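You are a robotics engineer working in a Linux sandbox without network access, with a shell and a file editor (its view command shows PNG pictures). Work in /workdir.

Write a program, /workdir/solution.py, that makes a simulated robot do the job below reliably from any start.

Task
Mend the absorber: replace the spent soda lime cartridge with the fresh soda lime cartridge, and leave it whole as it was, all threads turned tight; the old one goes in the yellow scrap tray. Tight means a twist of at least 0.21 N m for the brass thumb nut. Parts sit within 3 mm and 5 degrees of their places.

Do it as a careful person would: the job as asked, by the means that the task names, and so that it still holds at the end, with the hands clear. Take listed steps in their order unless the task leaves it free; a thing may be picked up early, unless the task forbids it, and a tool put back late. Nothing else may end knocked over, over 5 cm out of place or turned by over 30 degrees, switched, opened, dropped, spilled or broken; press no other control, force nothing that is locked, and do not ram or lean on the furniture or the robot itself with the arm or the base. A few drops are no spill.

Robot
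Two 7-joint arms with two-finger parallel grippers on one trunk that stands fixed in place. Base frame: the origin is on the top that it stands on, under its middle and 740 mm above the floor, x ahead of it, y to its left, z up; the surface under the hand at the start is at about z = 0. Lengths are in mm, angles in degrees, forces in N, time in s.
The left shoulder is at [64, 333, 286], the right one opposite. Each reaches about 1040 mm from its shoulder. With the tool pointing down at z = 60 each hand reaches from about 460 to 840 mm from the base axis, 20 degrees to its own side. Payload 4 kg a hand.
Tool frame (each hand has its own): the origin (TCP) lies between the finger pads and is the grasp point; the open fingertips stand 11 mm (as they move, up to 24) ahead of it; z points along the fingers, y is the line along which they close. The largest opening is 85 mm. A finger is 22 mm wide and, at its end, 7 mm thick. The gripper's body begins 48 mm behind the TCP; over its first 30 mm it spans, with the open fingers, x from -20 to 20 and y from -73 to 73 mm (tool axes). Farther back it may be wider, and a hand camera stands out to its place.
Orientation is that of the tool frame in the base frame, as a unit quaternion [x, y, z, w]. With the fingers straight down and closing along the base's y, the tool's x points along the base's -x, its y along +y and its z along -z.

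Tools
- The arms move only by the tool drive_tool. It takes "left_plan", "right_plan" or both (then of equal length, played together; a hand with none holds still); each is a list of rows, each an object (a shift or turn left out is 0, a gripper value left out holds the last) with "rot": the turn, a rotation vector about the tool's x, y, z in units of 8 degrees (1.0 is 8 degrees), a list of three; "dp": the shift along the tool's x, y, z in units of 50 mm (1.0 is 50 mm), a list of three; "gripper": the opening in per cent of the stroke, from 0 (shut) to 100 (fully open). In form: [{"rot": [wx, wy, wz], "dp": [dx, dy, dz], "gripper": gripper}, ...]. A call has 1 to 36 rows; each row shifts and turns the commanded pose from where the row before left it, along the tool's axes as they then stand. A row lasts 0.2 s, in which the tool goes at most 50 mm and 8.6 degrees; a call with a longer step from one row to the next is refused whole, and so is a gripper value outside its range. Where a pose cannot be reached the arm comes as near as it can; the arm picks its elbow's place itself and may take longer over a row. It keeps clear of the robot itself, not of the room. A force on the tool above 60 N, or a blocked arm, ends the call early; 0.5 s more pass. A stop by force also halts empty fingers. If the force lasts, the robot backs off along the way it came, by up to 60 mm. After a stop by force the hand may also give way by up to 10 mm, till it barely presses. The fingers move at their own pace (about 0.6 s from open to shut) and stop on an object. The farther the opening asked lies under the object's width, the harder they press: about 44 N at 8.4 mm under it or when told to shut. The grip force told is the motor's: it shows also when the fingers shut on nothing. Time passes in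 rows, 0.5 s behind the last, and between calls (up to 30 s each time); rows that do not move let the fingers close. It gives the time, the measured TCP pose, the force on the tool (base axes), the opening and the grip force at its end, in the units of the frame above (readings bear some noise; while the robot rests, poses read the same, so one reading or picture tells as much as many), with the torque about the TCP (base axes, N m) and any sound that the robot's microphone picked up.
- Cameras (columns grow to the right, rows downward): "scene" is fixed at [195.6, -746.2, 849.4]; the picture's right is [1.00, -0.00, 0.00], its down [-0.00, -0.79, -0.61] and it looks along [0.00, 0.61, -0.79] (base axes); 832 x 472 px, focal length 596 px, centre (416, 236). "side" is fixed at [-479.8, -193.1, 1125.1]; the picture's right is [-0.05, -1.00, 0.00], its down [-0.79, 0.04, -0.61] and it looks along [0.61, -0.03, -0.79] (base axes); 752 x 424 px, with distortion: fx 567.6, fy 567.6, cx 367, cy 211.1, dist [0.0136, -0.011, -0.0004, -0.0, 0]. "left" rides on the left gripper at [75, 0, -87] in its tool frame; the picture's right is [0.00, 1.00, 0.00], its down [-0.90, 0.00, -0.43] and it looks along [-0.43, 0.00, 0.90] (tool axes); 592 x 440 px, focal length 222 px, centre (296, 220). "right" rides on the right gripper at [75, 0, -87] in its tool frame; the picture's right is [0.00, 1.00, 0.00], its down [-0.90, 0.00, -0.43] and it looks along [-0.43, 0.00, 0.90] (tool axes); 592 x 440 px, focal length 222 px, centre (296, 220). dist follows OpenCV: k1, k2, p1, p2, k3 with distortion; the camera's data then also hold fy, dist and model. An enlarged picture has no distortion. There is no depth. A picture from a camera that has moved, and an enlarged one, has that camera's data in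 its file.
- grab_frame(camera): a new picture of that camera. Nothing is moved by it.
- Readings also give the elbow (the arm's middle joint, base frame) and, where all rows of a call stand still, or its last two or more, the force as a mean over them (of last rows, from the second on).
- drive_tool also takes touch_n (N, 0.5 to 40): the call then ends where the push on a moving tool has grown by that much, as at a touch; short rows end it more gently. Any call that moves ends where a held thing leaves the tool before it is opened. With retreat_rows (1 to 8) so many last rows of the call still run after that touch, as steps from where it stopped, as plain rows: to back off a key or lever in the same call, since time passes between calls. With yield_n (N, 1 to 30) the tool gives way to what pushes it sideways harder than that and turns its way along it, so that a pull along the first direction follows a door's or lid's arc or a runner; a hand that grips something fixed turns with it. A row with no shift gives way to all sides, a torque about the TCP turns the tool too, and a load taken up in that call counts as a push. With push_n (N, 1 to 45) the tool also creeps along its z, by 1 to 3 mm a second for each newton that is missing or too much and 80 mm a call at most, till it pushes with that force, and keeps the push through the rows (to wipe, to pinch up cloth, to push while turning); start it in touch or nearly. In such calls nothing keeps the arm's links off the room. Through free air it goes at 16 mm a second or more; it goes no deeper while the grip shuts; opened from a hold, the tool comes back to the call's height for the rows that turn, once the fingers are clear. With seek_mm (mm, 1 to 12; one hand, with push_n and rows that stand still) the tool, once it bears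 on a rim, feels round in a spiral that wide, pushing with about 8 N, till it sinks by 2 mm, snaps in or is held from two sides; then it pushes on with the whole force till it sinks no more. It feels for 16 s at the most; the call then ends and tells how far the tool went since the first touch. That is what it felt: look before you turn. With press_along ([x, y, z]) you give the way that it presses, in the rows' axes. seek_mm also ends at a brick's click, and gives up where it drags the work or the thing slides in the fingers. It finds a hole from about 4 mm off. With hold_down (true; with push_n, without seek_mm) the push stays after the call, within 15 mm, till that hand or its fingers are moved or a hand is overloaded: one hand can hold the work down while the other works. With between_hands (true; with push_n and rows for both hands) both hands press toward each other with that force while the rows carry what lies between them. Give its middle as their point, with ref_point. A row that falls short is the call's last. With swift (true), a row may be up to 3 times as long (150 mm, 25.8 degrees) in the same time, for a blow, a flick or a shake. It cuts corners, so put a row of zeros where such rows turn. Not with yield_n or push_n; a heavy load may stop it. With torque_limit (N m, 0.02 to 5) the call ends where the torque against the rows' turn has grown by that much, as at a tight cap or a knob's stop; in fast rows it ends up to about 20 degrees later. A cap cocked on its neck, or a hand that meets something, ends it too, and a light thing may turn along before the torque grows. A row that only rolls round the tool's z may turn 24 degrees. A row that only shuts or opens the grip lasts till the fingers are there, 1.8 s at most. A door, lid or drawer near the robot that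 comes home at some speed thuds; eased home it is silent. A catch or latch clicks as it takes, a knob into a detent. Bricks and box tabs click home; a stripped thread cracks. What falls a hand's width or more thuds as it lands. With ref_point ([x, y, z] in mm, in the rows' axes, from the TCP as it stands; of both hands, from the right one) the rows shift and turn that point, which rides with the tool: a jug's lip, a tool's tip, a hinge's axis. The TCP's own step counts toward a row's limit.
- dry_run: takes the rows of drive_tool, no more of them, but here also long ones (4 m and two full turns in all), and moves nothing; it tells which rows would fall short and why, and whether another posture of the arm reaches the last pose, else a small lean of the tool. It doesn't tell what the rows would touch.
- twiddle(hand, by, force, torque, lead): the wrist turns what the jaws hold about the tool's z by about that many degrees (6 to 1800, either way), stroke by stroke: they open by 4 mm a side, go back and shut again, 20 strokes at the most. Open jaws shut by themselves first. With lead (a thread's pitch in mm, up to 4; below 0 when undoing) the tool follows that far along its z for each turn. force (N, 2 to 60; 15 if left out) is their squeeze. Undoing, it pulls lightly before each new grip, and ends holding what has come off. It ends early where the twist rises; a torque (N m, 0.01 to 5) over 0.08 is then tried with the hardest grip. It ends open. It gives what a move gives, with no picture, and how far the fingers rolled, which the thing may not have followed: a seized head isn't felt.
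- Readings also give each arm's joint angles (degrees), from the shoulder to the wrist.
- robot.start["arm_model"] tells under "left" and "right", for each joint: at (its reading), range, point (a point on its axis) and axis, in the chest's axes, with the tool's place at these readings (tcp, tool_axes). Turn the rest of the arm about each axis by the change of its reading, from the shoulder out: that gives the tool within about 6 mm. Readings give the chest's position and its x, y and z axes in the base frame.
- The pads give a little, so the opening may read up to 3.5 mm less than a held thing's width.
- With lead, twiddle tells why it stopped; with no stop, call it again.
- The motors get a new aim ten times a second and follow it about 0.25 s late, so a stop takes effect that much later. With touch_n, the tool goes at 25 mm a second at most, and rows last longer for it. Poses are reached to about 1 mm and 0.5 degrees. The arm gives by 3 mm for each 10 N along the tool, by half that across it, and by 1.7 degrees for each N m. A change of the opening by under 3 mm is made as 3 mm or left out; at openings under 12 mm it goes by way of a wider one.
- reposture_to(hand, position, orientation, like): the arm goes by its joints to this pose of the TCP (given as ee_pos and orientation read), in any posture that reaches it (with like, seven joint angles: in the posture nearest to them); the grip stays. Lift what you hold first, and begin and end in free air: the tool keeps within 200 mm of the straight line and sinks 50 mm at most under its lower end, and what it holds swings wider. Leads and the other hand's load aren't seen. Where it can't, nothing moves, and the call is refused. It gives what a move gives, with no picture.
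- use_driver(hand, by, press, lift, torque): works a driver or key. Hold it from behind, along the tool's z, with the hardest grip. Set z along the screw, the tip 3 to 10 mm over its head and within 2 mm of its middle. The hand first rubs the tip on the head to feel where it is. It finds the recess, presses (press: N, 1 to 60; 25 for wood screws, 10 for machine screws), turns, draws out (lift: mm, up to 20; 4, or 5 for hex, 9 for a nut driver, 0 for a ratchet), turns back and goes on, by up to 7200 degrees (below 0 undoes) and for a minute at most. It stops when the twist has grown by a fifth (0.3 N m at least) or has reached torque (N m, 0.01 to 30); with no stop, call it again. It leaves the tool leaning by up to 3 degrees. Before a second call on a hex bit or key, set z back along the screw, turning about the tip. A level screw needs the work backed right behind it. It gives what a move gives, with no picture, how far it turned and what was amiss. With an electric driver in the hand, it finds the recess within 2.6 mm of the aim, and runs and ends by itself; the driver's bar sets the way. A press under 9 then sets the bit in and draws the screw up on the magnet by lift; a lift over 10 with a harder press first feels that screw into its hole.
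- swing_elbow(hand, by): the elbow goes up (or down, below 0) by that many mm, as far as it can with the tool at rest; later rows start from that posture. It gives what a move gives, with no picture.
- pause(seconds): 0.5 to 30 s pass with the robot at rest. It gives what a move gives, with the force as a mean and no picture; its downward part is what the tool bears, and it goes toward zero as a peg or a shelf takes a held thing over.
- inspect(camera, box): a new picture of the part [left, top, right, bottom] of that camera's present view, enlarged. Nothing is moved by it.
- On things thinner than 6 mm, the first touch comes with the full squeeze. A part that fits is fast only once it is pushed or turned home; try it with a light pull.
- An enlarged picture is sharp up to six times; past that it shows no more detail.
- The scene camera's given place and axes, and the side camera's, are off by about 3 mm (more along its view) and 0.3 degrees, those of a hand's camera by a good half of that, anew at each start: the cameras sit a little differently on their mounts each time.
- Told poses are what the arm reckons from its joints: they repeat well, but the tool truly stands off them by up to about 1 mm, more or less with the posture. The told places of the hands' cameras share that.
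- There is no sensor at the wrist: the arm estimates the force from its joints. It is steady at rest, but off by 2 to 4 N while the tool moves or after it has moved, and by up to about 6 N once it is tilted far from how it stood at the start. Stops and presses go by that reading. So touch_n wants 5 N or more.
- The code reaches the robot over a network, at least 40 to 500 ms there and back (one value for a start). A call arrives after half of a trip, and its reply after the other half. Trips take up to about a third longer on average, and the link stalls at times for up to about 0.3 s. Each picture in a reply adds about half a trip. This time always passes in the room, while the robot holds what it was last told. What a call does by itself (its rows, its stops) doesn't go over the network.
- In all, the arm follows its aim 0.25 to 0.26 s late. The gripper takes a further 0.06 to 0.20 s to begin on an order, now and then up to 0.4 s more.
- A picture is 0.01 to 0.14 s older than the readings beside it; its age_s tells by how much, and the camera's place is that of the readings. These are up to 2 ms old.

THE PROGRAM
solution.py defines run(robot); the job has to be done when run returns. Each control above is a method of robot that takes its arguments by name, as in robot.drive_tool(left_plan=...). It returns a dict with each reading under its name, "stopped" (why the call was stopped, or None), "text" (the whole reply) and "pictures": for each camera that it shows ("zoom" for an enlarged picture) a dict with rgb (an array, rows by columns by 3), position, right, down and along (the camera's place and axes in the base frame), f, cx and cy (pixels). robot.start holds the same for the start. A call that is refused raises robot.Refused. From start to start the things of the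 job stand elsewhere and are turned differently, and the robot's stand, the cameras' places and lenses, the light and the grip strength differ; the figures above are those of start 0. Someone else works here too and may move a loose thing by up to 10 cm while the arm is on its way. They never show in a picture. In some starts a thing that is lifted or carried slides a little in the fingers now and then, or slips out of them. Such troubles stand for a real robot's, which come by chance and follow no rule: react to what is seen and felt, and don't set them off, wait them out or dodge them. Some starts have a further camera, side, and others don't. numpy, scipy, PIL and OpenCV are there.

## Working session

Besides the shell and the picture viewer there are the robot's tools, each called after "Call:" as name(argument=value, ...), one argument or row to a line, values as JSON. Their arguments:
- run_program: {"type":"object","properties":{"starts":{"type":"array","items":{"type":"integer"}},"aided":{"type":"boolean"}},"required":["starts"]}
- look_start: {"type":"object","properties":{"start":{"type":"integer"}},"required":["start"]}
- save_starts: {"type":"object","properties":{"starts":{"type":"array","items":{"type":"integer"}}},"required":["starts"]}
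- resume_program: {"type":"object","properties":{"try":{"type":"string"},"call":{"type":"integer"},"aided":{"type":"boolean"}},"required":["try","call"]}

Start 0 reads:
t: 0.0
left_ee_pos: [370.1, -68.7, 373.9]
left_orientation: [0.001, 1.0, -0.002, 0.001]
left_wrist_force: [0.0, 0.0, 0.1]
left_moment: [0.01, 0.0, 0.01]
left_gripper_width: 85.2
left_grip_force: 0.1
left_joint angles: [52.2, 26.9, 0.5, 59.0, -0.2, 93.9, 128.2]
left_elbow: [180.9, 183.1, 661.1]
right_ee_pos: [383.2, -495.6, 318.2]
right_orientation: [0.001, 1.0, 0.0, -0.001]
right_wrist_force: [-0.1, 0.0, 0.0]
right_moment: [0.0, -0.02, 0.0]
right_gripper_width: 85.2
right_grip_force: 0.0
right_joint angles: [3.6, 8.4, 36.2, 96.7, -5.1, 76.6, -146.5]
right_elbow: [125.0, -332.9, 702.0]
chest position: [0.0, 0.2, 285.7]
chest axes: [[1.0, -0.0002, 0.0], [0.0002, 1.0, 0.0], [0.0, 0.0, 1.0]]
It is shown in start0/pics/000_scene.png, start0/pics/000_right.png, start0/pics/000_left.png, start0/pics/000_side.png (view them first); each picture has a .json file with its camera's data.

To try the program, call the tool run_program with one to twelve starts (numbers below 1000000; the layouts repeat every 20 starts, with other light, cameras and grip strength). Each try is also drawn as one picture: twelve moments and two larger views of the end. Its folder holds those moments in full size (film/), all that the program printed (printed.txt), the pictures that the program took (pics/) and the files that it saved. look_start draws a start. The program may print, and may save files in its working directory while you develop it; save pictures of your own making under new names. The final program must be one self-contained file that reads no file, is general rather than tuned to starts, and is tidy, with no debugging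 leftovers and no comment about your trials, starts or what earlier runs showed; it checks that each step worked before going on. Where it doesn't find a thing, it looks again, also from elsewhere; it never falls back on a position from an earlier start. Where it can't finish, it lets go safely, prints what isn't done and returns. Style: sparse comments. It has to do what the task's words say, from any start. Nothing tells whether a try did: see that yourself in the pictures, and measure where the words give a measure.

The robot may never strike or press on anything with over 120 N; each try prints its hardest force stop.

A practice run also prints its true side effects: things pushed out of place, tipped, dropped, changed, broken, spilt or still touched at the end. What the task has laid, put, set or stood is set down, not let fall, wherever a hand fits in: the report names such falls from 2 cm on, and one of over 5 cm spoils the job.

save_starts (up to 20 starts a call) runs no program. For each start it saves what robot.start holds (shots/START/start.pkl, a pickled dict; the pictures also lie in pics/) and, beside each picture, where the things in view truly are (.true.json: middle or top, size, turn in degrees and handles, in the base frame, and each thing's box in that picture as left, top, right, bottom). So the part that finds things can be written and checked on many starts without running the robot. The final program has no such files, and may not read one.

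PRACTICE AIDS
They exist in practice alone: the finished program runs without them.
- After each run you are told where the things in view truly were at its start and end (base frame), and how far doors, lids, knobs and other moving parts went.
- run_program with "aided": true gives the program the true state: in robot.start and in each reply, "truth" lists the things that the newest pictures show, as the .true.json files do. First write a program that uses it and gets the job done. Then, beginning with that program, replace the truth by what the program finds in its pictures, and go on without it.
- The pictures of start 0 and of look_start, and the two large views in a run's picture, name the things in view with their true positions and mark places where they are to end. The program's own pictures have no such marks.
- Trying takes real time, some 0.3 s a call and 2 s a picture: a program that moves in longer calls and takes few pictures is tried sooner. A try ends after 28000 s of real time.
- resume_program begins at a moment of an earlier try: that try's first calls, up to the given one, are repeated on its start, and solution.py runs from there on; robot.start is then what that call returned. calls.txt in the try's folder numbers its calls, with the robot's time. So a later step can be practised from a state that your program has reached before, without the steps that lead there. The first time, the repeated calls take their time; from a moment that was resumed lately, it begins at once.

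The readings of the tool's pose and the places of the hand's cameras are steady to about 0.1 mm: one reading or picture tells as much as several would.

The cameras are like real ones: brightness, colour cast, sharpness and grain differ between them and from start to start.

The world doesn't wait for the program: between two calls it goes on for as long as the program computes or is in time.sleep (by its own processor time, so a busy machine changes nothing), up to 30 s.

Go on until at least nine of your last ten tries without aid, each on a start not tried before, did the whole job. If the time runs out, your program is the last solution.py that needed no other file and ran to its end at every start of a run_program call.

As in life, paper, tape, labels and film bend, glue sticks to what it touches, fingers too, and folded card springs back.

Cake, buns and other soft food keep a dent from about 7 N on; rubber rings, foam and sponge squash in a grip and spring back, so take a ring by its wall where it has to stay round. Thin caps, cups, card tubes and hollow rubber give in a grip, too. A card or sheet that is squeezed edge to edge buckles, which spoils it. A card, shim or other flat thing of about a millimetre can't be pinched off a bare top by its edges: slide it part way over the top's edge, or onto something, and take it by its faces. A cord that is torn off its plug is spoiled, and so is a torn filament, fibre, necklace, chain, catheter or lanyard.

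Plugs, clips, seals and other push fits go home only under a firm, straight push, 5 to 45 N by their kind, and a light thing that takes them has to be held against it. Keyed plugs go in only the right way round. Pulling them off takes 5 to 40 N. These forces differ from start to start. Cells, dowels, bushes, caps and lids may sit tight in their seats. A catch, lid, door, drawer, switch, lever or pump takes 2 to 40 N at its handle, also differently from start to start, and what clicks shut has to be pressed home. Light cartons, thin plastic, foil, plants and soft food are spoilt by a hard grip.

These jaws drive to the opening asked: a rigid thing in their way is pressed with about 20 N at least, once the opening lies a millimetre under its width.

```bash
cd /workdir; ls -laR . | head -50; cat start0/pics/*.json
```

```text
.:
total 16
drwxr-xr-x  4 agent agent 4096 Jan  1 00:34 .
drwxr-xr-x 22 root  root  4096 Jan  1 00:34 ..
drwxr-xr-x  2 agent agent 4096 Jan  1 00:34 pics
drwxr-xr-x  3 agent agent 4096 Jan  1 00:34 start0

./pics:
total 8
drwxr-xr-x 2 agent agent 4096 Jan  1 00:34 .
drwxr-xr-x 4 agent agent 4096 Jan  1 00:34 ..

./start0:
total 12
drwxr-xr-x 3 agent agent 4096 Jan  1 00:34 .
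drwxr-xr-x 4 agent agent 4096 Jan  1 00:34 ..
drwxr-xr-x 2 agent agent 4096 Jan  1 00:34 pics

./start0/pics:
total 1712
drwxr-xr-x 2 agent agent   4096 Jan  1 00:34 .
drwxr-xr-x 3 agent agent   4096 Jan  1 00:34 ..
-rw-r--r-- 1 agent agent    191 Jan  1  1970 000_left.json
-rw-r--r-- 1 agent agent 368094 Jan  1  1970 000_left.png
-rw-r--r-- 1 agent agent    192 Jan  1  1970 000_right.json
-rw-r--r-- 1 agent agent 413544 Jan  1  1970 000_right.png
-rw-r--r-- 1 agent agent    192 Jan  1  1970 000_scene.json
-rw-r--r-- 1 agent agent 506033 Jan  1  1970 000_scene.png
-rw-r--r-- 1 agent agent    273 Jan  1  1970 000_side.json
-rw-r--r-- 1 agent agent 435581 Jan  1  1970 000_side.png
{"position": [295.0, -67.9, 460.5], "right": [0.0009, 1.0, -0.0023], "down": [0.903, 0.0002, 0.4297], "along": [0.4297, -0.0025, -0.903], "f": 221.8, "cx": 296.0, "cy": 220.0, "age_s": 0.019}{"position": [308.0, -496.0, 405.3], "right": [0.0018, 1.0, 0.001], "down": [0.9042, -0.0019, 0.4272], "along": [0.4272, 0.0001, -0.9042], "f": 221.8, "cx": 296.0, "cy": 220.0, "age_s": 0.044}{"position": [195.6, -746.2, 849.4], "right": [1.0, -0.0007, 0.0], "down": [-0.0005, -0.7916, -0.6111], "along": [0.0004, 0.6111, -0.7916], "f": 596.4, "cx": 416.0, "cy": 236.0, "age_s": 0.08}{"position": [-479.8, -193.1, 1125.1], "right": [-0.0461, -0.9989, 0.0], "down": [-0.788, 0.0364, -0.6145], "along": [0.6139, -0.0283, -0.7889], "f": 567.6, "cx": 367.0, "cy": 211.1, "fy": 567.6, "dist": [0.0136, -0.011, -0.0004, -0.0, 0], "model": "radial", "age_s": 0.07}
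```

View /workdir/start0/pics/000_scene.png

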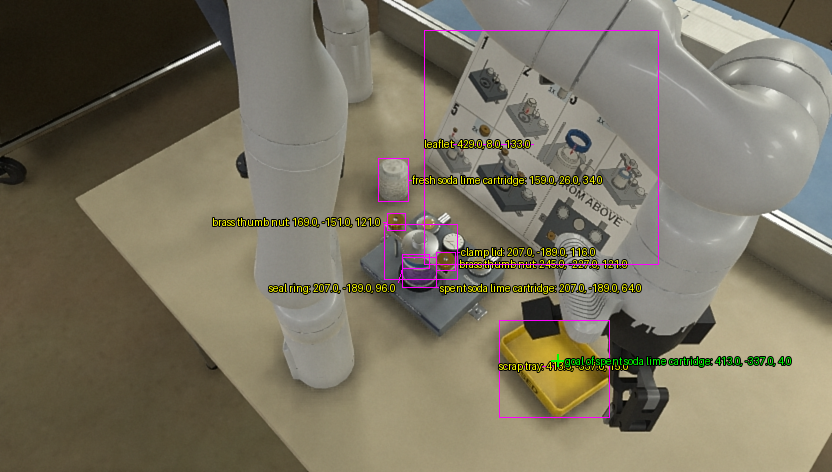

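View /workdir/start0/pics/000_right.png

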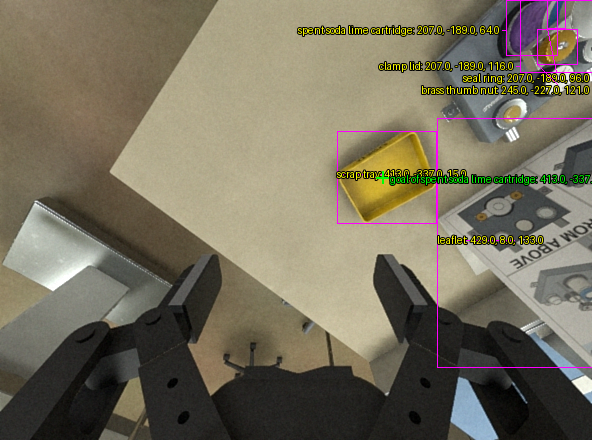

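View /workdir/start0/pics/000_left.png

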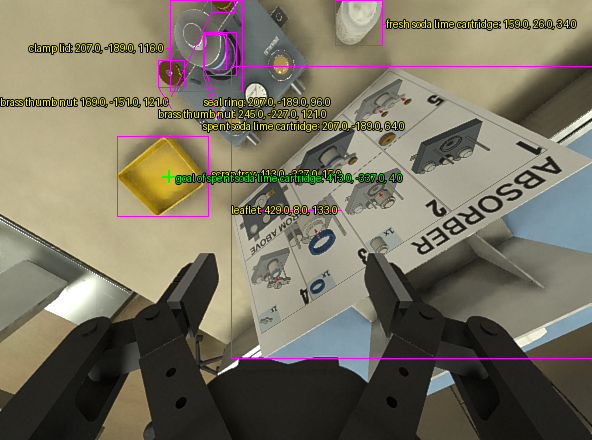

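View /workdir/start0/pics/000_side.png

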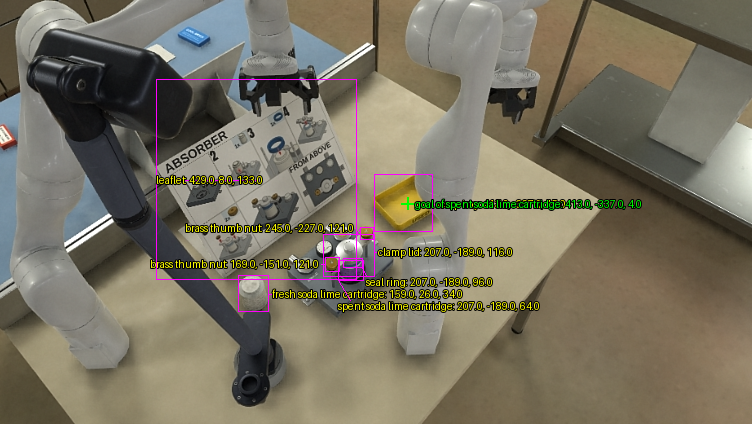

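Call:
save_starts(
  starts=[0,1,2,3,4,5,6,7,8,9,10,11,12,13,14,15,16,17,18,19],
)

```text
shots/0: start.pkl, pics/000_scene.true.json, pics/000_right.true.json, pics/000_left.true.json, pics/000_side.true.json
shots/1: start.pkl, pics/000_scene.true.json, pics/000_right.true.json, pics/000_left.true.json, pics/000_side.true.json
shots/2: start.pkl, pics/000_scene.true.json, pics/000_right.true.json, pics/000_left.true.json, pics/000_side.true.json
shots/3: start.pkl, pics/000_scene.true.json, pics/000_right.true.json, pics/000_left.true.json, pics/000_side.true.json
shots/4: start.pkl, pics/000_scene.true.json, pics/000_right.true.json, pics/000_left.true.json, pics/000_side.true.json
shots/5: start.pkl, pics/000_scene.true.json, pics/000_right.true.json, pics/000_left.true.json, pics/000_side.true.json
shots/6: start.pkl, pics/000_scene.true.json, pics/000_right.true.json, pics/000_left.true.json, pics/000_side.true.json
shots/7: start.pkl, pics/000_scene.true.json, pics/000_right.true.json, pics/000_left.true.json, pics/000_side.true.json
shots/8: start.pkl, pics/000_scene.true.json, pics/000_right.true.json, pics/000_left.true.json, pics/000_side.true.json
shots/9: start.pkl, pics/000_scene.true.json, pics/000_right.true.json, pics/000_left.true.json, pics/000_side.true.json
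shots/10: start.pkl, pics/000_scene.true.json, pics/000_right.true.json, pics/000_left.true.json, pics/000_side.true.json
shots/11: start.pkl, pics/000_scene.true.json, pics/000_right.true.json, pics/000_left.true.json, pics/000_side.true.json
shots/12: start.pkl, pics/000_scene.true.json, pics/000_right.true.json, pics/000_left.true.json, pics/000_side.true.json
shots/13: start.pkl, pics/000_scene.true.json, pics/000_right.true.json, pics/000_left.true.json, pics/000_side.true.json
shots/14: start.pkl, pics/000_scene.true.json, pics/000_right.true.json, pics/000_left.true.json, pics/000_side.true.json
shots/15: start.pkl, pics/000_scene.true.json, pics/000_right.true.json, pics/000_left.true.json, pics/000_side.true.json
shots/16: start.pkl, pics/000_scene.true.json, pics/000_right.true.json, pics/000_left.true.json, pics/000_side.true.json
shots/17: start.pkl, pics/000_scene.true.json, pics/000_right.true.json, pics/000_left.true.json, pics/000_side.true.json
shots/18: start.pkl, pics/000_scene.true.json, pics/000_right.true.json, pics/000_left.true.json, pics/000_side.true.json
shots/19: start.pkl, pics/000_scene.true.json, pics/000_right.true.json, pics/000_left.true.json, pics/000_side.true.json
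```

```bash
cd /workdir; ls -R shots | head -40; cat shots/0/pics/*scene*.true.json; nproc; free -g; python3 -V; python3 -c "import cv2, scipy, numpy; print(cv2.__version__, scipy.__version__, numpy.__version__)"; pip list 2>/dev/null
```

```text
shots:
0
1
10
11
12
13
14
15
16
17
18
19
2
3
4
5
6
7
8
9

shots/0:
pics
start.pkl

shots/0/pics:
000_left.json
000_left.png
000_left.true.json
000_right.json
000_right.png
000_right.true.json
000_scene.json
000_scene.png
000_scene.true.json
000_side.json
000_side.png
000_side.true.json

{"time_s": 0.0, "things": [{"name": "fresh soda lime cartridge", "centre": [159.0, 26.0, 34.0], "size": [56.0, 56.0, 68.0], "yaw": -154.0, "tilt": 0, "foot_top_z": [0.0, 68.0], "box": [378, 158, 408, 201]}, {"name": "seal ring", "centre": [207.0, -189.0, 96.0], "size": [56.0, 56.0, 12.0], "yaw": -45.0, "tilt": 0, "foot_top_z": [90.0, 102.0], "box": [402, 254, 429, 268]}, {"name": "clamp lid", "centre": [207.0, -189.0, 116.0], "size": [134.0, 58.0, 29.0], "yaw": -45.0, "tilt": 0, "foot_top_z": [102.0, 131.0], "box": [384, 224, 457, 279]}, {"name": "brass thumb nut", "centre": [169.0, -151.0, 121.0], "size": [28.0, 28.0, 15.0], "yaw": -45.0, "tilt": 0, "foot_top_z": [114.0, 129.0], "box": [387, 213, 405, 230]}, {"name": "brass thumb nut", "centre": [245.0, -227.0, 121.0], "size": [28.0, 28.0, 15.0], "yaw": -45.0, "tilt": 0, "foot_top_z": [114.0, 129.0], "box": [436, 252, 455, 270]}, {"name": "spent soda lime cartridge", "centre": [207.0, -189.0, 64.0], "size": [56.0, 56.0, 68.0], "yaw": -45.0, "tilt": 0, "foot_top_z": [30.0, 98.0], "box": [402, 257, 436, 287]}, {"name": "yellow scrap tray", "top": [413.0, -337.0, 4.0], "size": [134.0, 104.0], "yaw": -57.0}, {"name": "leaflet", "centre": [429.0, 8.0, 133.0], "size": [420.0, 193.0, 265.0], "yaw": -48.0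, "tilt": 0, "foot_top_z": [0.0, 265.0], "box": [424, 30, 658, 264]}, {"name": "scrap tray", "centre": [413.0, -337.0, 15.0], "size": [140.0, 110.0, 30.0], "yaw": -57.0, "tilt": 0, "foot_top_z": [0.0, 30.0], "box": [499, 320, 609, 417]}]}2
               total        used        free      shared  buff/cache   available
Mem:               3           0           3           0           0           3
Swap:              0           0           0
Python 3.13.15
4.12.0 1.16.1 2.3.5
```

```bash
cd /workdir; python3 -c "
import pickle, json, glob, numpy as np
np.set_printoptions(suppress=True, precision=3, linewidth=200)
s=pickle.load(open('shots/0/start.pkl','rb'))
for k,v in s.items():
    if k=='pictures':
        for c,p in v.items(): print(c,{a:(b if a!='rgb' else b.shape) for a,b in p.items()})
    else: print(k, v)
for i in range(20):
    s=pickle.load(open(f'shots/{i}/start.pkl','rb'))
    T={}
    for f in glob.glob(f'shots/{i}/pics/*.true.json'):
        for t in json.load(open(f))['things']:
            T[(t['name'],tuple(t.get('centre',t.get('top'))))]=t
    print('----',i, s['left_ee_pos'], s['right_ee_pos'], s['chest position'] if 'chest position' in s else '', {c:(p['rgb'].shape, p['position'], p['f']) for c,p in s['pictures'].items() if c in('scene','side')})
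    for k,t in sorted(T.items()): print('   ',k,t['size'],t['yaw'])
"
```

```text
stopped None
text t: 0.0
left_ee_pos: [370.1, -68.7, 373.9]
left_orientation: [0.001, 1.0, -0.002, 0.001]
left_wrist_force: [0.0, 0.0, 0.1]
left_moment: [0.01, 0.0, 0.01]
left_gripper_width: 85.2
left_grip_force: 0.1
left_joint angles: [52.2, 26.9, 0.5, 59.0, -0.2, 93.9, 128.2]
left_elbow: [180.9, 183.1, 661.1]
right_ee_pos: [383.2, -495.6, 318.2]
right_orientation: [0.001, 1.0, 0.0, -0.001]
right_wrist_force: [-0.1, 0.0, 0.0]
right_moment: [0.0, -0.02, 0.0]
right_gripper_width: 85.2
right_grip_force: 0.0
right_joint angles: [3.6, 8.4, 36.2, 96.7, -5.1, 76.6, -146.5]
right_elbow: [125.0, -332.9, 702.0]
chest position: [0.0, 0.2, 285.7]
chest axes: [[1.0, -0.0002, 0.0], [0.0002, 1.0, 0.0], [0.0, 0.0, 1.0]]
t 0.0
left_ee_pos [370.1, -68.7, 373.9]
left_orientation [0.001, 1.0, -0.002, 0.001]
left_wrist_force [0.0, 0.0, 0.1]
left_moment [0.01, 0.0, 0.01]
left_gripper_width 85.2
left_grip_force 0.1
left_joint angles [52.2, 26.9, 0.5, 59.0, -0.2, 93.9, 128.2]
left_elbow [180.9, 183.1, 661.1]
right_ee_pos [383.2, -495.6, 318.2]
right_orientation [0.001, 1.0, 0.0, -0.001]
right_wrist_force [-0.1, 0.0, 0.0]
right_moment [0.0, -0.02, 0.0]
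right_gripper_width 85.2
right_grip_force 0.0
right_joint angles [3.6, 8.4, 36.2, 96.7, -5.1, 76.6, -146.5]
right_elbow [125.0, -332.9, 702.0]
chest position [0.0, 0.2, 285.7]
chest axes [[1.0, -0.0002, 0.0], [0.0002, 1.0, 0.0], [0.0, 0.0, 1.0]]
scene {'position': array([ 195.6, -746.2,  849.4]), 'right': array([ 1.   , -0.001,  0.   ]), 'down': array([-0.001, -0.792, -0.611]), 'along': array([ 0.   ,  0.611, -0.792]), 'f': 596.4, 'cx': 416.0, 'cy': 236.0, 'age_s': 0.08, 'rgb': (472, 832, 3)}
right {'position': array([ 308. , -496. ,  405.3]), 'right': array([0.002, 1.   , 0.001]), 'down': array([ 0.904, -0.002,  0.427]), 'along': array([ 0.427,  0.   , -0.904]), 'f': 221.8, 'cx': 296.0, 'cy': 220.0, 'age_s': 0.044, 'rgb': (440, 592, 3)}
left {'position': array([295. , -67.9, 460.5]), 'right': array([ 0.001,  1.   , -0.002]), 'down': array([0.903, 0.   , 0.43 ]), 'along': array([ 0.43 , -0.003, -0.903]), 'f': 221.8, 'cx': 296.0, 'cy': 220.0, 'age_s': 0.019, 'rgb': (440, 592, 3)}
side {'position': array([-479.8, -193.1, 1125.1]), 'right': array([-0.046, -0.999,  0.   ]), 'down': array([-0.788,  0.036, -0.615]), 'along': array([ 0.614, -0.028, -0.789]), 'f': 567.6, 'cx': 367.0, 'cy': 211.1, 'fy': 567.6, 'dist': array([ 0.014, -0.011, -0.   , -0.   ,  0.   ]), 'model': 'radial', 'age_s': 0.07, 'rgb': (424, 752, 3)}
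arm_model {'left': {'at': [52.21, 26.91, 0.48, 59.01, -0.25, 93.92, 128.24], 'range': [[-175.0, 175.0], [-126.0, 126.0], [-175.0, 175.0], [2.0, 145.0], [-175.0, 175.0], [-117.0, 117.0], [-175.0, 175.0]], 'point': [[60.0, 330.0, -128.3], [64.2, 333.3, 0.0], [127.6, 262.0, 187.6], [181.0, 182.8, 375.2], [304.5, 15.5, 390.1], [369.7, -67.6, 397.6], [369.8, -68.2, 230.2]], 'axis': [[0.0, 0.0, -1.0], [0.7902, 0.6128, 0.0], [0.2773, -0.3576, 0.8918], [0.7856, 0.6187, 0.0038], [0.6169, -0.7838, 0.0713], [0.7858, 0.6185, -0.0005], [0.0014, -0.0026, -1.0]], 'slides': [False, False, False, False, False, False, False], 'tcp': [370.0, -68.6, 88.1], 'tool_axes': [[-1.0, 0.0007, -0.0014], [0.0007, 1.0, -0.0026], [0.0014, -0.0026, -1.0]]}, 'right': {'at': [3.57, 8.39, 36.23, 96.74, -5.07, 76.63, -146.52], 'range': [[-175.0, 175.0], [-126.0, 126.0], [-175.0, 175.0], [2.0, 145.0], [-175.0, 175.0], [-117.0, 117.0], [-175.0, 175.0]], 'point': [[60.0, -330.0, -128.3], [60.3, -335.4, 0.0], [91.4, -339.8, 208.2], [125.4, -332.5, 415.7], [297.7, -439.2, 366.6], [383.7, -496.0, 342.0], [383.5, -495.7, 174.5]], 'axis': [[0.0, 0.0, 1.0], [-0.0623, 0.9981, 0.0], [-0.1456, -0.0091, -0.9893], [0.5333, 0.8415, -0.0862], [-0.8104, 0.5375, 0.233], [0.5527, 0.8334, -0.0002], [0.0016, -0.0008, 1.0]], 'slides': [False, False, False, False, False, False, False], 'tcp': [383.3, -495.6, 32.5], 'tool_axes': [[-1.0, 0.0012, 0.0016], [0.0012, 1.0, 0.0008], [-0.0016, 0.0008, -1.0]]}}
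---- 0 [370.1, -68.7, 373.9] [383.2, -495.6, 318.2] [0.0, 0.2, 285.7] {'scene': ((472, 832, 3), array([ 195.6, -746.2,  849.4]), 596.4), 'side': ((424, 752, 3), array([-479.8, -193.1, 1125.1]), 567.6)}
    ('brass thumb nut', (169.0, -151.0, 121.0)) [28.0, 28.0, 15.0] -45.0
    ('brass thumb nut', (245.0, -227.0, 121.0)) [28.0, 28.0, 15.0] -45.0
    ('clamp lid', (207.0, -189.0, 116.0)) [134.0, 58.0, 29.0] -45.0
    ('fresh soda lime cartridge', (159.0, 26.0, 34.0)) [56.0, 56.0, 68.0] -154.0
    ('leaflet', (429.0, 8.0, 133.0)) [420.0, 193.0, 265.0] -48.0
    ('scrap tray', (413.0, -337.0, 15.0)) [140.0, 110.0, 30.0] -57.0
    ('seal ring', (207.0, -189.0, 96.0)) [56.0, 56.0, 12.0] -45.0
    ('spent soda lime cartridge', (207.0, -189.0, 64.0)) [56.0, 56.0, 68.0] -45.0
    ('yellow scrap tray', (413.0, -337.0, 4.0)) [134.0, 104.0] -57.0
---- 1 [542.4, 27.3, 308.7] [473.1, -421.0, 320.8] [-0.1, -0.0, 285.8] {'scene': ((472, 832, 3), array([ -19.4, -139.5, 1005.9]), 439.8), 'side': ((424, 752, 3), array([-289.7,  370.2,  609.6]), 501.0)}
    ('brass thumb nut', (134.0, -45.0, 121.0)) [28.0, 28.0, 15.0] -45.0
    ('brass thumb nut', (210.0, -121.0, 121.0)) [28.0, 28.0, 15.0] -45.0
    ('clamp lid', (172.0, -83.0, 116.0)) [134.0, 58.0, 29.0] -45.0
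    ('fresh soda lime cartridge', (131.0, 117.0, 34.0)) [56.0, 56.0, 68.0] 43.0
    ('leaflet', (449.0, 35.0, 133.0)) [420.0, 193.0, 265.0] -63.0
    ('leaflet', (603.0, 349.0, 133.0)) [420.0, 193.0, 265.0] 135.0
    ('scrap tray', (377.0, -224.0, 15.0)) [140.0, 110.0, 30.0] -50.0
    ('seal ring', (172.0, -83.0, 96.0)) [56.0, 56.0, 12.0] -45.0
    ('spent soda lime cartridge', (172.0, -83.0, 64.0)) [56.0, 56.0, 68.0] -45.0
    ('yellow scrap tray', (377.0, -224.0, 4.0)) [134.0, 104.0] -50.0
---- 2 [457.7, -47.5, 406.3] [394.9, -528.8, 336.7] [0.2, 0.0, 285.9] {'scene': ((472, 832, 3), array([ -8.1, 349.4, 807.3]), 648.4), 'side': ((424, 752, 3), array([-579.6,  668.9, 1312.1]), 567.6)}
    ('brass thumb nut', (263.0, -234.0, 121.0)) [28.0, 28.0, 15.0] -90.0
    ('brass thumb nut', (263.0, -126.0, 121.0)) [28.0, 28.0, 15.0] -90.0
    ('clamp lid', (263.0, -180.0, 116.0)) [134.0, 58.0, 29.0] -90.0
    ('fresh soda lime cartridge', (100.0, -164.0, 34.0)) [56.0, 56.0, 68.0] 131.0
    ('leaflet', (569.0, -194.0, 133.0)) [420.0, 193.0, 265.0] -97.0
    ('scrap tray', (279.0, -385.0, 15.0)) [140.0, 110.0, 30.0] -89.0
    ('seal ring', (263.0, -180.0, 96.0)) [56.0, 56.0, 12.0] -90.0
    ('spent soda lime cartridge', (263.0, -180.0, 64.0)) [56.0, 56.0, 68.0] -90.0
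    ('yellow scrap tray', (279.0, -385.0, 4.0)) [134.0, 104.0] -89.0
---- 3 [454.9, -66.0, 371.4] [448.4, -483.7, 369.5] [0.0, 0.1, 285.7] {'scene': ((472, 832, 3), array([-278.8, -162.1,  902.7]), 436.4), 'side': ((424, 752, 3), array([-724.6,  -68.3, 1498.5]), 567.6)}
    ('brass thumb nut', (98.0, -80.0, 121.0)) [28.0, 28.0, 15.0] -45.0
    ('brass thumb nut', (175.0, -156.0, 121.0)) [28.0, 28.0, 15.0] -45.0
    ('clamp lid', (136.0, -118.0, 116.0)) [134.0, 58.0, 29.0] -45.0
    ('fresh soda lime cartridge', (23.0, -126.0, 34.0)) [56.0, 56.0, 68.0] -30.0
    ('leaflet', (408.0, 39.0, 133.0)) [420.0, 193.0, 265.0] -54.0
    ('scrap tray', (299.0, -253.0, 15.0)) [140.0, 110.0, 30.0] -48.0
    ('seal ring', (136.0, -118.0, 96.0)) [56.0, 56.0, 12.0] -45.0
    ('spent soda lime cartridge', (136.0, -118.0, 64.0)) [56.0, 56.0, 68.0] -45.0
    ('yellow scrap tray', (299.0, -253.0, 4.0)) [134.0, 104.0] -48.0
---- 4 [543.1, 2.0, 314.3] [483.2, -465.1, 342.3] [0.0, 0.1, 285.7] {'scene': ((472, 832, 3), array([ 255.9, -756.5,  798.9]), 585.9), 'side': ((424, 752, 3), array([-439. ,  228.6, 1044.9]), 567.6)}
    ('brass thumb nut', (169.0, -80.0, 121.0)) [28.0, 28.0, 15.0] -45.0
    ('brass thumb nut', (245.0, -156.0, 121.0)) [28.0, 28.0, 15.0] -45.0
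    ('clamp lid', (207.0, -118.0, 116.0)) [134.0, 58.0, 29.0] -45.0
    ('fresh soda lime cartridge', (182.0, 99.0, 34.0)) [56.0, 56.0, 68.0] 29.0
    ('leaflet', (515.0, 5.0, 133.0)) [420.0, 193.0, 265.0] -59.0
    ('leaflet', (639.0, 313.0, 133.0)) [420.0, 193.0, 265.0] 135.0
    ('scrap tray', (401.0, -285.0, 15.0)) [140.0, 110.0, 30.0] -29.0
    ('seal ring', (207.0, -118.0, 96.0)) [56.0, 56.0, 12.0] -45.0
    ('spent soda lime cartridge', (207.0, -118.0, 64.0)) [56.0, 56.0, 68.0] -45.0
    ('yellow scrap tray', (401.0, -285.0, 4.0)) [134.0, 104.0] -29.0
---- 5 [459.8, -15.2, 406.9] [402.2, -574.2, 360.9] [0.0, 0.0, 285.9] {'scene': ((472, 832, 3), array([-243.1, -266. ,  853.1]), 535.0), 'side': ((424, 752, 3), array([-722.5, -256.3, 1429.9]), 567.6)}
    ('brass thumb nut', (169.0, -80.0, 121.0)) [28.0, 28.0, 15.0] -45.0
    ('brass thumb nut', (245.0, -156.0, 121.0)) [28.0, 28.0, 15.0] -45.0
    ('clamp lid', (207.0, -118.0, 116.0)) [134.0, 58.0, 29.0] -45.0
    ('fresh soda lime cartridge', (108.0, -175.0, 34.0)) [56.0, 56.0, 68.0] -123.0
    ('leaflet', (408.0, 58.0, 133.0)) [420.0, 193.0, 265.0] -36.0
    ('scrap tray', (290.0, -341.0, 15.0)) [140.0, 110.0, 30.0] -81.0
    ('seal ring', (207.0, -118.0, 96.0)) [56.0, 56.0, 12.0] -45.0
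    ('spent soda lime cartridge', (207.0, -118.0, 64.0)) [56.0, 56.0, 68.0] -45.0
    ('yellow scrap tray', (290.0, -341.0, 4.0)) [134.0, 104.0] -81.0
---- 6 [542.1, -25.3, 329.7] [423.8, -484.4, 316.7] [0.1, 0.0, 285.9] {'scene': ((472, 832, 3), array([ 323.3, -747.1,  855.4]), 558.2), 'side': ((424, 752, 3), array([-414.3,  -21.8, 1130. ]), 567.6)}
    ('brass thumb nut', (204.0, -115.0, 121.0)) [28.0, 28.0, 15.0] -45.0
    ('brass thumb nut', (281.0, -192.0, 121.0)) [28.0, 28.0, 15.0] -45.0
    ('clamp lid', (243.0, -153.0, 116.0)) [134.0, 58.0, 29.0] -45.0
    ('fresh soda lime cartridge', (141.0, -228.0, 34.0)) [56.0, 56.0, 68.0] 161.0
    ('leaflet', (387.0, 49.0, 133.0)) [420.0, 193.0, 265.0] -46.0
    ('leaflet', (674.0, 278.0, 133.0)) [420.0, 193.0, 265.0] 135.0
    ('scrap tray', (439.0, -307.0, 15.0)) [140.0, 110.0, 30.0] -14.0
    ('seal ring', (243.0, -153.0, 96.0)) [56.0, 56.0, 12.0] -45.0
    ('spent soda lime cartridge', (243.0, -153.0, 64.0)) [56.0, 56.0, 68.0] -45.0
    ('yellow scrap tray', (439.0, -307.0, 4.0)) [134.0, 104.0] -14.0
---- 7 [458.8, -34.3, 374.4] [392.7, -581.2, 345.7] [-0.0, 0.2, 286.0] {'scene': ((472, 832, 3), array([-273.4, -382.7, 1342.7]), 648.4), 'side': ((424, 752, 3), array([-256.9,  354. ,  676. ]), 567.6)}
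    ('brass thumb nut', (263.0, -234.0, 121.0)) [28.0, 28.0, 15.0] -90.0
    ('brass thumb nut', (263.0, -126.0, 121.0)) [28.0, 28.0, 15.0] -90.0
    ('clamp lid', (263.0, -180.0, 116.0)) [134.0, 58.0, 29.0] -90.0
    ('fresh soda lime cartridge', (235.0, -33.0, 34.0)) [56.0, 56.0, 68.0] 120.0
    ('leaflet', (531.0, -51.0, 133.0)) [420.0, 193.0, 265.0] -90.0
    ('scrap tray', (210.0, -429.0, 15.0)) [140.0, 110.0, 30.0] -70.0
    ('seal ring', (263.0, -180.0, 96.0)) [56.0, 56.0, 12.0] -90.0
    ('spent soda lime cartridge', (263.0, -180.0, 64.0)) [56.0, 56.0, 68.0] -90.0
    ('yellow scrap tray', (210.0, -429.0, 4.0)) [134.0, 104.0] -70.0
---- 8 [543.4, -5.6, 316.4] [469.1, -529.5, 352.2] [0.1, -0.2, 285.9] {'scene': ((472, 832, 3), array([-85.2, 437.5, 680.4]), 548.6), 'side': ((424, 752, 3), array([-775.9,  717.1, 1082.8]), 567.6)}
    ('brass thumb nut', (213.0, -184.0, 121.0)) [28.0, 28.0, 15.0] -90.0
    ('brass thumb nut', (213.0, -76.0, 121.0)) [28.0, 28.0, 15.0] -90.0
    ('clamp lid', (213.0, -130.0, 116.0)) [134.0, 58.0, 29.0] -90.0
    ('fresh soda lime cartridge', (117.0, -1.0, 34.0)) [56.0, 56.0, 68.0] -22.0
    ('leaflet', (494.0, -103.0, 133.0)) [420.0, 193.0, 265.0] -90.0
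    ('leaflet', (823.0, -130.0, 133.0)) [420.0, 193.0, 265.0] 90.0
    ('scrap tray', (279.0, -411.0, 15.0)) [140.0, 110.0, 30.0] -118.0
    ('seal ring', (213.0, -130.0, 96.0)) [56.0, 56.0, 12.0] -90.0
    ('spent soda lime cartridge', (213.0, -130.0, 64.0)) [56.0, 56.0, 68.0] -90.0
    ('yellow scrap tray', (279.0, -411.0, 4.0)) [134.0, 104.0] -118.0
---- 9 [460.1, -1.6, 399.6] [361.3, -515.7, 393.0] [-0.1, -0.1, 285.7] {'scene': ((472, 832, 3), array([ 154.9, -318.4, 1007. ]), 648.4), 'side': ((424, 752, 3), array([  606.9, -1564.9,   954.6]), 567.6)}
    ('brass thumb nut', (204.0, -115.0, 121.0)) [28.0, 28.0, 15.0] -45.0
    ('brass thumb nut', (281.0, -192.0, 121.0)) [28.0, 28.0, 15.0] -45.0
    ('clamp lid', (243.0, -153.0, 116.0)) [134.0, 58.0, 29.0] -45.0
    ('fresh soda lime cartridge', (259.0, 29.0, 34.0)) [56.0, 56.0, 68.0] 148.0
    ('leaflet', (447.0, 72.0, 133.0)) [420.0, 193.0, 265.0] -44.0
    ('scrap tray', (414.0, -355.0, 15.0)) [140.0, 110.0, 30.0] -38.0
    ('seal ring', (243.0, -153.0, 96.0)) [56.0, 56.0, 12.0] -45.0
    ('spent soda lime cartridge', (243.0, -153.0, 64.0)) [56.0, 56.0, 68.0] -45.0
    ('yellow scrap tray', (414.0, -355.0, 4.0)) [134.0, 104.0] -38.0
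---- 10 [453.3, -75.4, 344.2] [422.5, -591.7, 316.6] [-0.1, 0.2, 285.8] {'scene': ((472, 832, 3), array([-349. ,    5.9,  695.9]), 648.4), 'side': ((424, 752, 3), array([ 933.8, -364.1,  726.8]), 567.6)}
    ('brass thumb nut', (204.0, -186.0, 121.0)) [28.0, 28.0, 15.0] -45.0
    ('brass thumb nut', (281.0, -262.0, 121.0)) [28.0, 28.0, 15.0] -45.0
    ('clamp lid', (242.0, -224.0, 116.0)) [134.0, 58.0, 29.0] -45.0
    ('fresh soda lime cartridge', (135.0, -67.0, 34.0)) [56.0, 56.0, 68.0] 11.0
    ('leaflet', (349.0, 5.0, 133.0)) [420.0, 193.0, 265.0] -44.0
    ('scrap tray', (359.0, -470.0, 15.0)) [140.0, 110.0, 30.0] -45.0
    ('seal ring', (242.0, -224.0, 96.0)) [56.0, 56.0, 12.0] -45.0
    ('spent soda lime cartridge', (242.0, -224.0, 64.0)) [56.0, 56.0, 68.0] -45.0
    ('yellow scrap tray', (359.0, -470.0, 4.0)) [134.0, 104.0] -45.0
---- 11 [473.4, 501.9, 328.2] [369.7, 69.0, 335.8] [-0.0, -0.0, 285.8] {'scene': ((472, 832, 3), array([-129.2,  183.6, 1031.2]), 599.1), 'side': ((424, 752, 3), array([336.3, 888.6, 818.2]), 567.6)}
    ('brass thumb nut', (233.0, 144.0, 121.0)) [28.0, 28.0, 15.0] -135.0
    ('brass thumb nut', (309.0, 220.0, 121.0)) [28.0, 28.0, 15.0] -135.0
    ('clamp lid', (271.0, 182.0, 116.0)) [134.0, 58.0, 29.0] -135.0
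    ('fresh soda lime cartridge', (184.0, 364.0, 34.0)) [56.0, 56.0, 68.0] 41.0
    ('leaflet', (513.0, 12.0, 133.0)) [420.0, 193.0, 265.0] -119.0
    ('scrap tray', (141.0, -88.0, 15.0)) [140.0, 110.0, 30.0] -117.0
    ('seal ring', (271.0, 182.0, 96.0)) [56.0, 56.0, 12.0] -135.0
    ('spent soda lime cartridge', (271.0, 182.0, 64.0)) [56.0, 56.0, 68.0] -135.0
    ('yellow scrap tray', (141.0, -88.0, 4.0)) [134.0, 104.0] -117.0
---- 12 [536.7, -86.2, 276.9] [393.0, -488.6, 404.8] [-0.1, -0.0, 285.8] {'scene': ((472, 832, 3), array([1022.8, -670.1, 1045.6]), 648.4), 'side': ((424, 752, 3), array([-348.1, -521.9,  815.4]), 550.0)}
    ('brass thumb nut', (213.0, -184.0, 121.0)) [28.0, 28.0, 15.0] -90.0
    ('brass thumb nut', (213.0, -76.0, 121.0)) [28.0, 28.0, 15.0] -90.0
    ('clamp lid', (213.0, -130.0, 116.0)) [134.0, 58.0, 29.0] -90.0
    ('fresh soda lime cartridge', (161.0, 147.0, 34.0)) [56.0, 56.0, 68.0] 130.0
    ('leaflet', (520.0, -47.0, 133.0)) [420.0, 193.0, 265.0] -105.0
    ('leaflet', (823.0, -130.0, 133.0)) [420.0, 193.0, 265.0] 90.0
    ('seal ring', (213.0, -130.0, 96.0)) [56.0, 56.0, 12.0] -90.0
    ('spent soda lime cartridge', (213.0, -130.0, 64.0)) [56.0, 56.0, 68.0] -90.0
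    ('yellow scrap tray', (217.0, -332.0, 4.0)) [134.0, 104.0] -104.0
---- 13 [459.0, -27.4, 406.2] [406.2, -599.4, 319.7] [0.2, -0.0, 285.6] {'scene': ((472, 832, 3), array([-727.7,   51.2,  811.5]), 648.4), 'side': ((424, 752, 3), array([ -1.1, 231.6, 825.4]), 397.5)}
    ('brass thumb nut', (134.0, -186.0, 121.0)) [28.0, 28.0, 15.0] -45.0
    ('brass thumb nut', (210.0, -262.0, 121.0)) [28.0, 28.0, 15.0] -45.0
    ('clamp lid', (172.0, -224.0, 116.0)) [134.0, 58.0, 29.0] -45.0
    ('fresh soda lime cartridge', (60.0, -84.0, 34.0)) [56.0, 56.0, 68.0] -48.0
    ('leaflet', (312.0, 30.0, 133.0)) [420.0, 193.0, 265.0] -39.0
    ('leaflet', (603.0, 207.0, 133.0)) [420.0, 193.0, 265.0] 135.0
    ('scrap tray', (266.0, -442.0, 15.0)) [140.0, 110.0, 30.0] -12.0
    ('seal ring', (172.0, -224.0, 96.0)) [56.0, 56.0, 12.0] -45.0
    ('spent soda lime cartridge', (172.0, -224.0, 64.0)) [56.0, 56.0, 68.0] -45.0
    ('yellow scrap tray', (266.0, -442.0, 4.0)) [134.0, 104.0] -12.0
---- 14 [543.0, -9.2, 307.3] [409.3, -475.0, 402.1] [0.1, -0.1, 285.8] {'scene': ((472, 832, 3), array([  237.2, -1013.2,  1054.2]), 648.4), 'side': ((424, 752, 3), array([-370.5, -143.4,  789.5]), 567.6)}
    ('brass thumb nut', (134.0, -45.0, 121.0)) [28.0, 28.0, 15.0] -45.0
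    ('brass thumb nut', (210.0, -121.0, 121.0)) [28.0, 28.0, 15.0] -45.0
    ('clamp lid', (172.0, -83.0, 116.0)) [134.0, 58.0, 29.0] -45.0
    ('fresh soda lime cartridge', (117.0, 122.0, 34.0)) [56.0, 56.0, 68.0] -176.0
    ('leaflet', (414.0, 55.0, 133.0)) [420.0, 193.0, 265.0] -44.0
    ('leaflet', (603.0, 349.0, 133.0)) [420.0, 193.0, 265.0] 135.0
    ('scrap tray', (316.0, -299.0, 15.0)) [140.0, 110.0, 30.0] -35.0
    ('seal ring', (172.0, -83.0, 96.0)) [56.0, 56.0, 12.0] -45.0
    ('spent soda lime cartridge', (172.0, -83.0, 64.0)) [56.0, 56.0, 68.0] -45.0
    ('yellow scrap tray', (316.0, -299.0, 4.0)) [134.0, 104.0] -35.0
---- 15 [459.7, 9.3, 367.8] [452.9, -479.1, 356.1] [0.1, -0.0, 285.8] {'scene': ((472, 832, 3), array([-764.7,  -75.7, 1397.9]), 648.4), 'side': ((424, 752, 3), array([-268.3, -127.6,  838.1]), 534.9)}
    ('brass thumb nut', (134.0, -45.0, 121.0)) [28.0, 28.0, 15.0] -45.0
    ('brass thumb nut', (210.0, -121.0, 121.0)) [28.0, 28.0, 15.0] -45.0
    ('clamp lid', (172.0, -83.0, 116.0)) [134.0, 58.0, 29.0] -45.0
    ('fresh soda lime cartridge', (178.0, 121.0, 34.0)) [56.0, 56.0, 68.0] 136.0
    ('leaflet', (412.0, 106.0, 133.0)) [420.0, 193.0, 265.0] -48.0
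    ('scrap tray', (398.0, -214.0, 15.0)) [140.0, 110.0, 30.0] -41.0
    ('seal ring', (172.0, -83.0, 96.0)) [56.0, 56.0, 12.0] -45.0
    ('spent soda lime cartridge', (172.0, -83.0, 64.0)) [56.0, 56.0, 68.0] -45.0
    ('yellow scrap tray', (398.0, -214.0, 4.0)) [134.0, 104.0] -41.0
---- 16 [459.4, 16.4, 375.2] [454.1, -510.6, 316.4] [-0.1, -0.1, 285.9] {'scene': ((472, 832, 3), array([ -21.1, -263.9, 1008.4]), 523.6), 'side': ((424, 752, 3), array([ 252.1, -826.5,  763.7]), 561.2)}
    ('brass thumb nut', (134.0, -45.0, 121.0)) [28.0, 28.0, 15.0] -45.0
    ('brass thumb nut', (210.0, -121.0, 121.0)) [28.0, 28.0, 15.0] -45.0
    ('clamp lid', (172.0, -83.0, 116.0)) [134.0, 58.0, 29.0] -45.0
    ('fresh soda lime cartridge', (104.0, 115.0, 34.0)) [56.0, 56.0, 68.0] 160.0
    ('leaflet', (463.0, 95.0, 133.0)) [420.0, 193.0, 265.0] -49.0
    ('scrap tray', (335.0, -230.0, 15.0)) [140.0, 110.0, 30.0] -32.0
    ('seal ring', (172.0, -83.0, 96.0)) [56.0, 56.0, 12.0] -45.0
    ('spent soda lime cartridge', (172.0, -83.0, 64.0)) [56.0, 56.0, 68.0] -45.0
    ('yellow scrap tray', (335.0, -230.0, 4.0)) [134.0, 104.0] -32.0
---- 17 [456.4, -55.7, 403.2] [404.5, -479.4, 391.1] [-0.1, 0.0, 285.8] {'scene': ((472, 832, 3), array([ 933.9, -659. , 1067.4]), 648.4), 'side': ((424, 752, 3), array([ 79.6, -29.6, 997.1]), 346.6)}
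    ('brass thumb nut', (263.0, -234.0, 121.0)) [28.0, 28.0, 15.0] -90.0
    ('brass thumb nut', (263.0, -126.0, 121.0)) [28.0, 28.0, 15.0] -90.0
    ('clamp lid', (263.0, -180.0, 116.0)) [134.0, 58.0, 29.0] -90.0
    ('fresh soda lime cartridge', (210.0, -45.0, 34.0)) [56.0, 56.0, 68.0] 140.0
    ('leaflet', (557.0, -248.0, 133.0)) [420.0, 193.0, 265.0] -106.0
    ('scrap tray', (269.0, -432.0, 15.0)) [140.0, 110.0, 30.0] -113.0
    ('seal ring', (263.0, -180.0, 96.0)) [56.0, 56.0, 12.0] -90.0
    ('spent soda lime cartridge', (263.0, -180.0, 64.0)) [56.0, 56.0, 68.0] -90.0
    ('yellow scrap tray', (269.0, -432.0, 4.0)) [134.0, 104.0] -113.0
---- 18 [455.8, -61.1, 386.7] [421.8, -492.5, 397.2] [0.0, -0.0, 285.7] {'scene': ((472, 832, 3), array([ 241.1, -933. ,  622.8]), 550.3), 'side': ((424, 752, 3), array([-235.8,  348.2,  622.8]), 472.6)}
    ('brass thumb nut', (204.0, -115.0, 121.0)) [28.0, 28.0, 15.0] -45.0
    ('brass thumb nut', (281.0, -192.0, 121.0)) [28.0, 28.0, 15.0] -45.0
    ('clamp lid', (243.0, -153.0, 116.0)) [134.0, 58.0, 29.0] -45.0
    ('fresh soda lime cartridge', (145.0, 38.0, 34.0)) [56.0, 56.0, 68.0] -43.0
    ('leaflet', (436.0, 85.0, 133.0)) [420.0, 193.0, 265.0] -61.0
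    ('scrap tray', (415.0, -369.0, 15.0)) [140.0, 110.0, 30.0] -45.0
    ('seal ring', (243.0, -153.0, 96.0)) [56.0, 56.0, 12.0] -45.0
    ('spent soda lime cartridge', (243.0, -153.0, 64.0)) [56.0, 56.0, 68.0] -45.0
    ('yellow scrap tray', (415.0, -369.0, 4.0)) [134.0, 104.0] -45.0
---- 19 [407.0, 429.8, 341.0] [376.2, 16.0, 314.6] [0.1, 0.2, 285.7] {'scene': ((472, 832, 3), array([-100.4,  159.1,  991.4]), 630.5), 'side': ((424, 752, 3), array([264.2, 872.9, 664.9]), 567.6)}
    ('brass thumb nut', (233.0, 144.0, 121.0)) [28.0, 28.0, 15.0] -135.0
    ('brass thumb nut', (309.0, 220.0, 121.0)) [28.0, 28.0, 15.0] -135.0
    ('clamp lid', (271.0, 182.0, 116.0)) [134.0, 58.0, 29.0] -135.0
    ('fresh soda lime cartridge', (413.0, 222.0, 34.0)) [56.0, 56.0, 68.0] 147.0
    ('leaflet', (535.0, 18.0, 133.0)) [420.0, 193.0, 265.0] -139.0
    ('scrap tray', (142.0, -90.0, 15.0)) [140.0, 110.0, 30.0] -105.0
    ('seal ring', (271.0, 182.0, 96.0)) [56.0, 56.0, 12.0] -135.0
    ('spent soda lime cartridge', (271.0, 182.0, 64.0)) [56.0, 56.0, 68.0] -135.0
    ('yellow scrap tray', (142.0, -90.0, 4.0)) [134.0, 104.0] -105.0
```

```bash
cd /workdir; mkdir -p v; cat > mont.py <<'E'
import sys, cv2, numpy as np
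def mont(files, out, cols=3, w=None):
    ims=[cv2.imread(f) if isinstance(f,str) else f for f in files]
    if w: ims=[cv2.resize(i,(w,int(i.shape[0]*w/i.shape[1])),interpolation=cv2.INTER_AREA if w<i.shape[1] else cv2.INTER_CUBIC) for i in ims]
    H=max(i.shape[0] for i in ims); W=max(i.shape[1] for i in ims)
    rows=(len(ims)+cols-1)//cols
    M=np.zeros((rows*H,cols*W,3),np.uint8)
    for k,i in enumerate(ims):
        r,c=divmod(k,cols); M[r*H:r*H+i.shape[0],c*W:c*W+i.shape[1]]=i
    cv2.imwrite(out,M)
if __name__=='__main__':
    mont(sys.argv[4:], sys.argv[1], int(sys.argv[2]), int(sys.argv[3]) or None)
E
python3 mont.py v/a.png 3 640 shots/{0,1,2,3,4,5,6,7,8}/pics/000_scene.png
python3 mont.py v/b.png 3 640 shots/{9,10,11,12,13,14,15,16,17,18,19}/pics/000_scene.png
```

```text
(no output)
```

View /workdir/v/a.png

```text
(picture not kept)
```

View /workdir/v/b.png

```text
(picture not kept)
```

```bash
cd /workdir; cat > solution.py <<'E'
import numpy as np
def run(robot):
    print(robot.start.keys())
    print(robot.start.get('truth'))
    for box in ([180,40,500,250],[180,80,340,160],[330,60,500,160],[220,150,380,245],[370,140,500,235],[290,260,460,400]):
        r=robot.inspect(camera='scene', box=box)
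        print(r['text'], r['pictures'].keys(), {k:(v if k!='rgb' else v.shape) for k,v in r['pictures']['zoom'].items()})
E
```

```text
(no output)
```

Call:
run_program(
  starts=[9],
  aided=true,
)

```text
start 9: the program ran to its end; ended at 2 s after 6 calls; force stops 0; side effects: none; picture: runs/002_start9/film.png
truly, at the start (base frame, mm): fresh soda lime cartridge middle [259.0, 29.0, 34.0], turned 148.0 degrees; seal ring middle [243.0, -153.0, 96.0], turned -45.0 degrees; clamp lid middle [243.0, -153.0, 116.0], turned -45.0 degrees; brass thumb nut middle [204.0, -115.0, 121.0], turned -45.0 degrees; brass thumb nut middle [281.0, -192.0, 121.0], turned -45.0 degrees; spent soda lime cartridge middle [243.0, -153.0, 64.0], turned -45.0 degrees; yellow scrap tray top [414.0, -355.0, 4.0], turned -38.0 degrees; leaflet middle [447.0, 72.0, 133.0], turned -44.0 degrees; scrap tray middle [414.0, -355.0, 15.0], turned -38.0 degrees
truly, at the end (base frame, mm): fresh soda lime cartridge middle [259.0, 29.0, 34.0], turned 148.0 degrees; seal ring middle [243.0, -153.0, 96.0], turned -45.0 degrees; clamp lid middle [243.0, -153.0, 116.0], turned -45.0 degrees; brass thumb nut middle [204.0, -115.0, 121.0], turned -45.0 degrees; brass thumb nut middle [281.0, -192.0, 121.0], turned -45.0 degrees; spent soda lime cartridge middle [243.0, -153.0, 64.0], turned -45.0 degrees; yellow scrap tray top [414.0, -355.0, 4.0], turned -38.0 degrees; leaflet middle [447.0, 72.0, 133.0], turned -44.0 degrees; scrap tray middle [414.0, -355.0, 15.0], turned -38.0 degrees
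 0, 'foot_top_z': [114.0, 129.0]}, {'name': 'spent soda lime cartridge', 'centre': [243.0, -153.0, 64.0], 'size': [56.0, 56.0, 68.0], 'yaw': -45.0, 'tilt': 0, 'foot_top_z': [30.0, 98.0]}, {'name': 'yellow scrap tray', 'top': [414.0, -355.0, 4.0], 'size': [134.0, 104.0], 'yaw': -38.0}, {'name': 'leaflet', 'centre': [447.0, 72.0, 133.0], 'size': [420.0, 193.0, 265.0], 'yaw': -44.0, 'tilt': 0, 'foot_top_z': [0.0, 265.0]}, {'name': 'scrap tray', 'centre': [414.0, -355.0, 15.0], 'size': [140.0, 110.0, 30.0], 'yaw': -38.0, 'tilt': 0, 'foot_top_z': [0.0, 30.0]}]
2.25 times; it has an f, cx and cy of its own dict_keys(['zoom']) {'position': array([ 154.9, -318.4, 1007. ]), 'right': array([ 0.6619, -0.7496,  0.    ]), 'down': array([-0.7036, -0.6213, -0.3449]), 'along': array([ 0.2585,  0.2283, -0.9387]), 'f': 1457.4, 'cx': 586.8, 'cy': 440.5, 'age_s': 0.03, 'rgb': (472, 832, 3)}
5.20 times; it has an f, cx and cy of its own dict_keys(['zoom']) {'position': array([ 154.9, -318.4, 1007. ]), 'right': array([ 0.6619, -0.7496,  0.    ]), 'down': array([-0.7036, -0.6213, -0.3449]), 'along': array([ 0.2585,  0.2283, -0.9387]), 'f': 3371.7, 'cx': 1227.2, 'cy': 839.2, 'age_s': 0.041, 'rgb': (472, 832, 3)}
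4.72 times; it has an f, cx and cy of its own dict_keys(['zoom']) {'position': array([ 154.9, -318.4, 1007. ]), 'right': array([ 0.6619, -0.7496,  0.    ]), 'down': array([-0.7036, -0.6213, -0.3449]), 'along': array([ 0.2585,  0.2283, -0.9387]), 'f': 3060.5, 'cx': 420.7, 'cy': 830.7, 'age_s': 0.049, 'rgb': (472, 832, 3)}
4.97 times; it has an f, cx and cy of its own dict_keys(['zoom']) {'position': array([ 154.9, -318.4, 1007. ]), 'right': array([ 0.6619, -0.7496,  0.    ]), 'down': array([-0.7036, -0.6213, -0.3449]), 'along': array([ 0.2585,  0.2283, -0.9387]), 'f': 3221.5, 'cx': 992.3, 'cy': 427.3, 'age_s': 0.047, 'rgb': (472, 832, 3)}
4.97 times; it has an f, cx and cy of its own dict_keys(['zoom']) {'position': array([ 154.9, -318.4, 1007. ]), 'right': array([ 0.6619, -0.7496,  0.    ]), 'down': array([-0.7036, -0.6213, -0.3449]), 'along': array([ 0.2585,  0.2283, -0.9387]), 'f': 3221.5, 'cx': 321.6, 'cy': 477.0, 'age_s': 0.025, 'rgb': (472, 832, 3)}
3.37 times; it has an f, cx and cy of its own dict_keys(['zoom']) {'position': array([ 154.9, -318.4, 1007. ]), 'right': array([ 0.6619, -0.7496,  0.    ]), 'down': array([-0.7036, -0.6213, -0.3449]), 'along': array([ 0.2585,  0.2283, -0.9387]), 'f': 2186.1, 'cx': 554.2, 'cy': -80.9, 'age_s': 0.023, 'rgb': (472, 832, 3)}
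```

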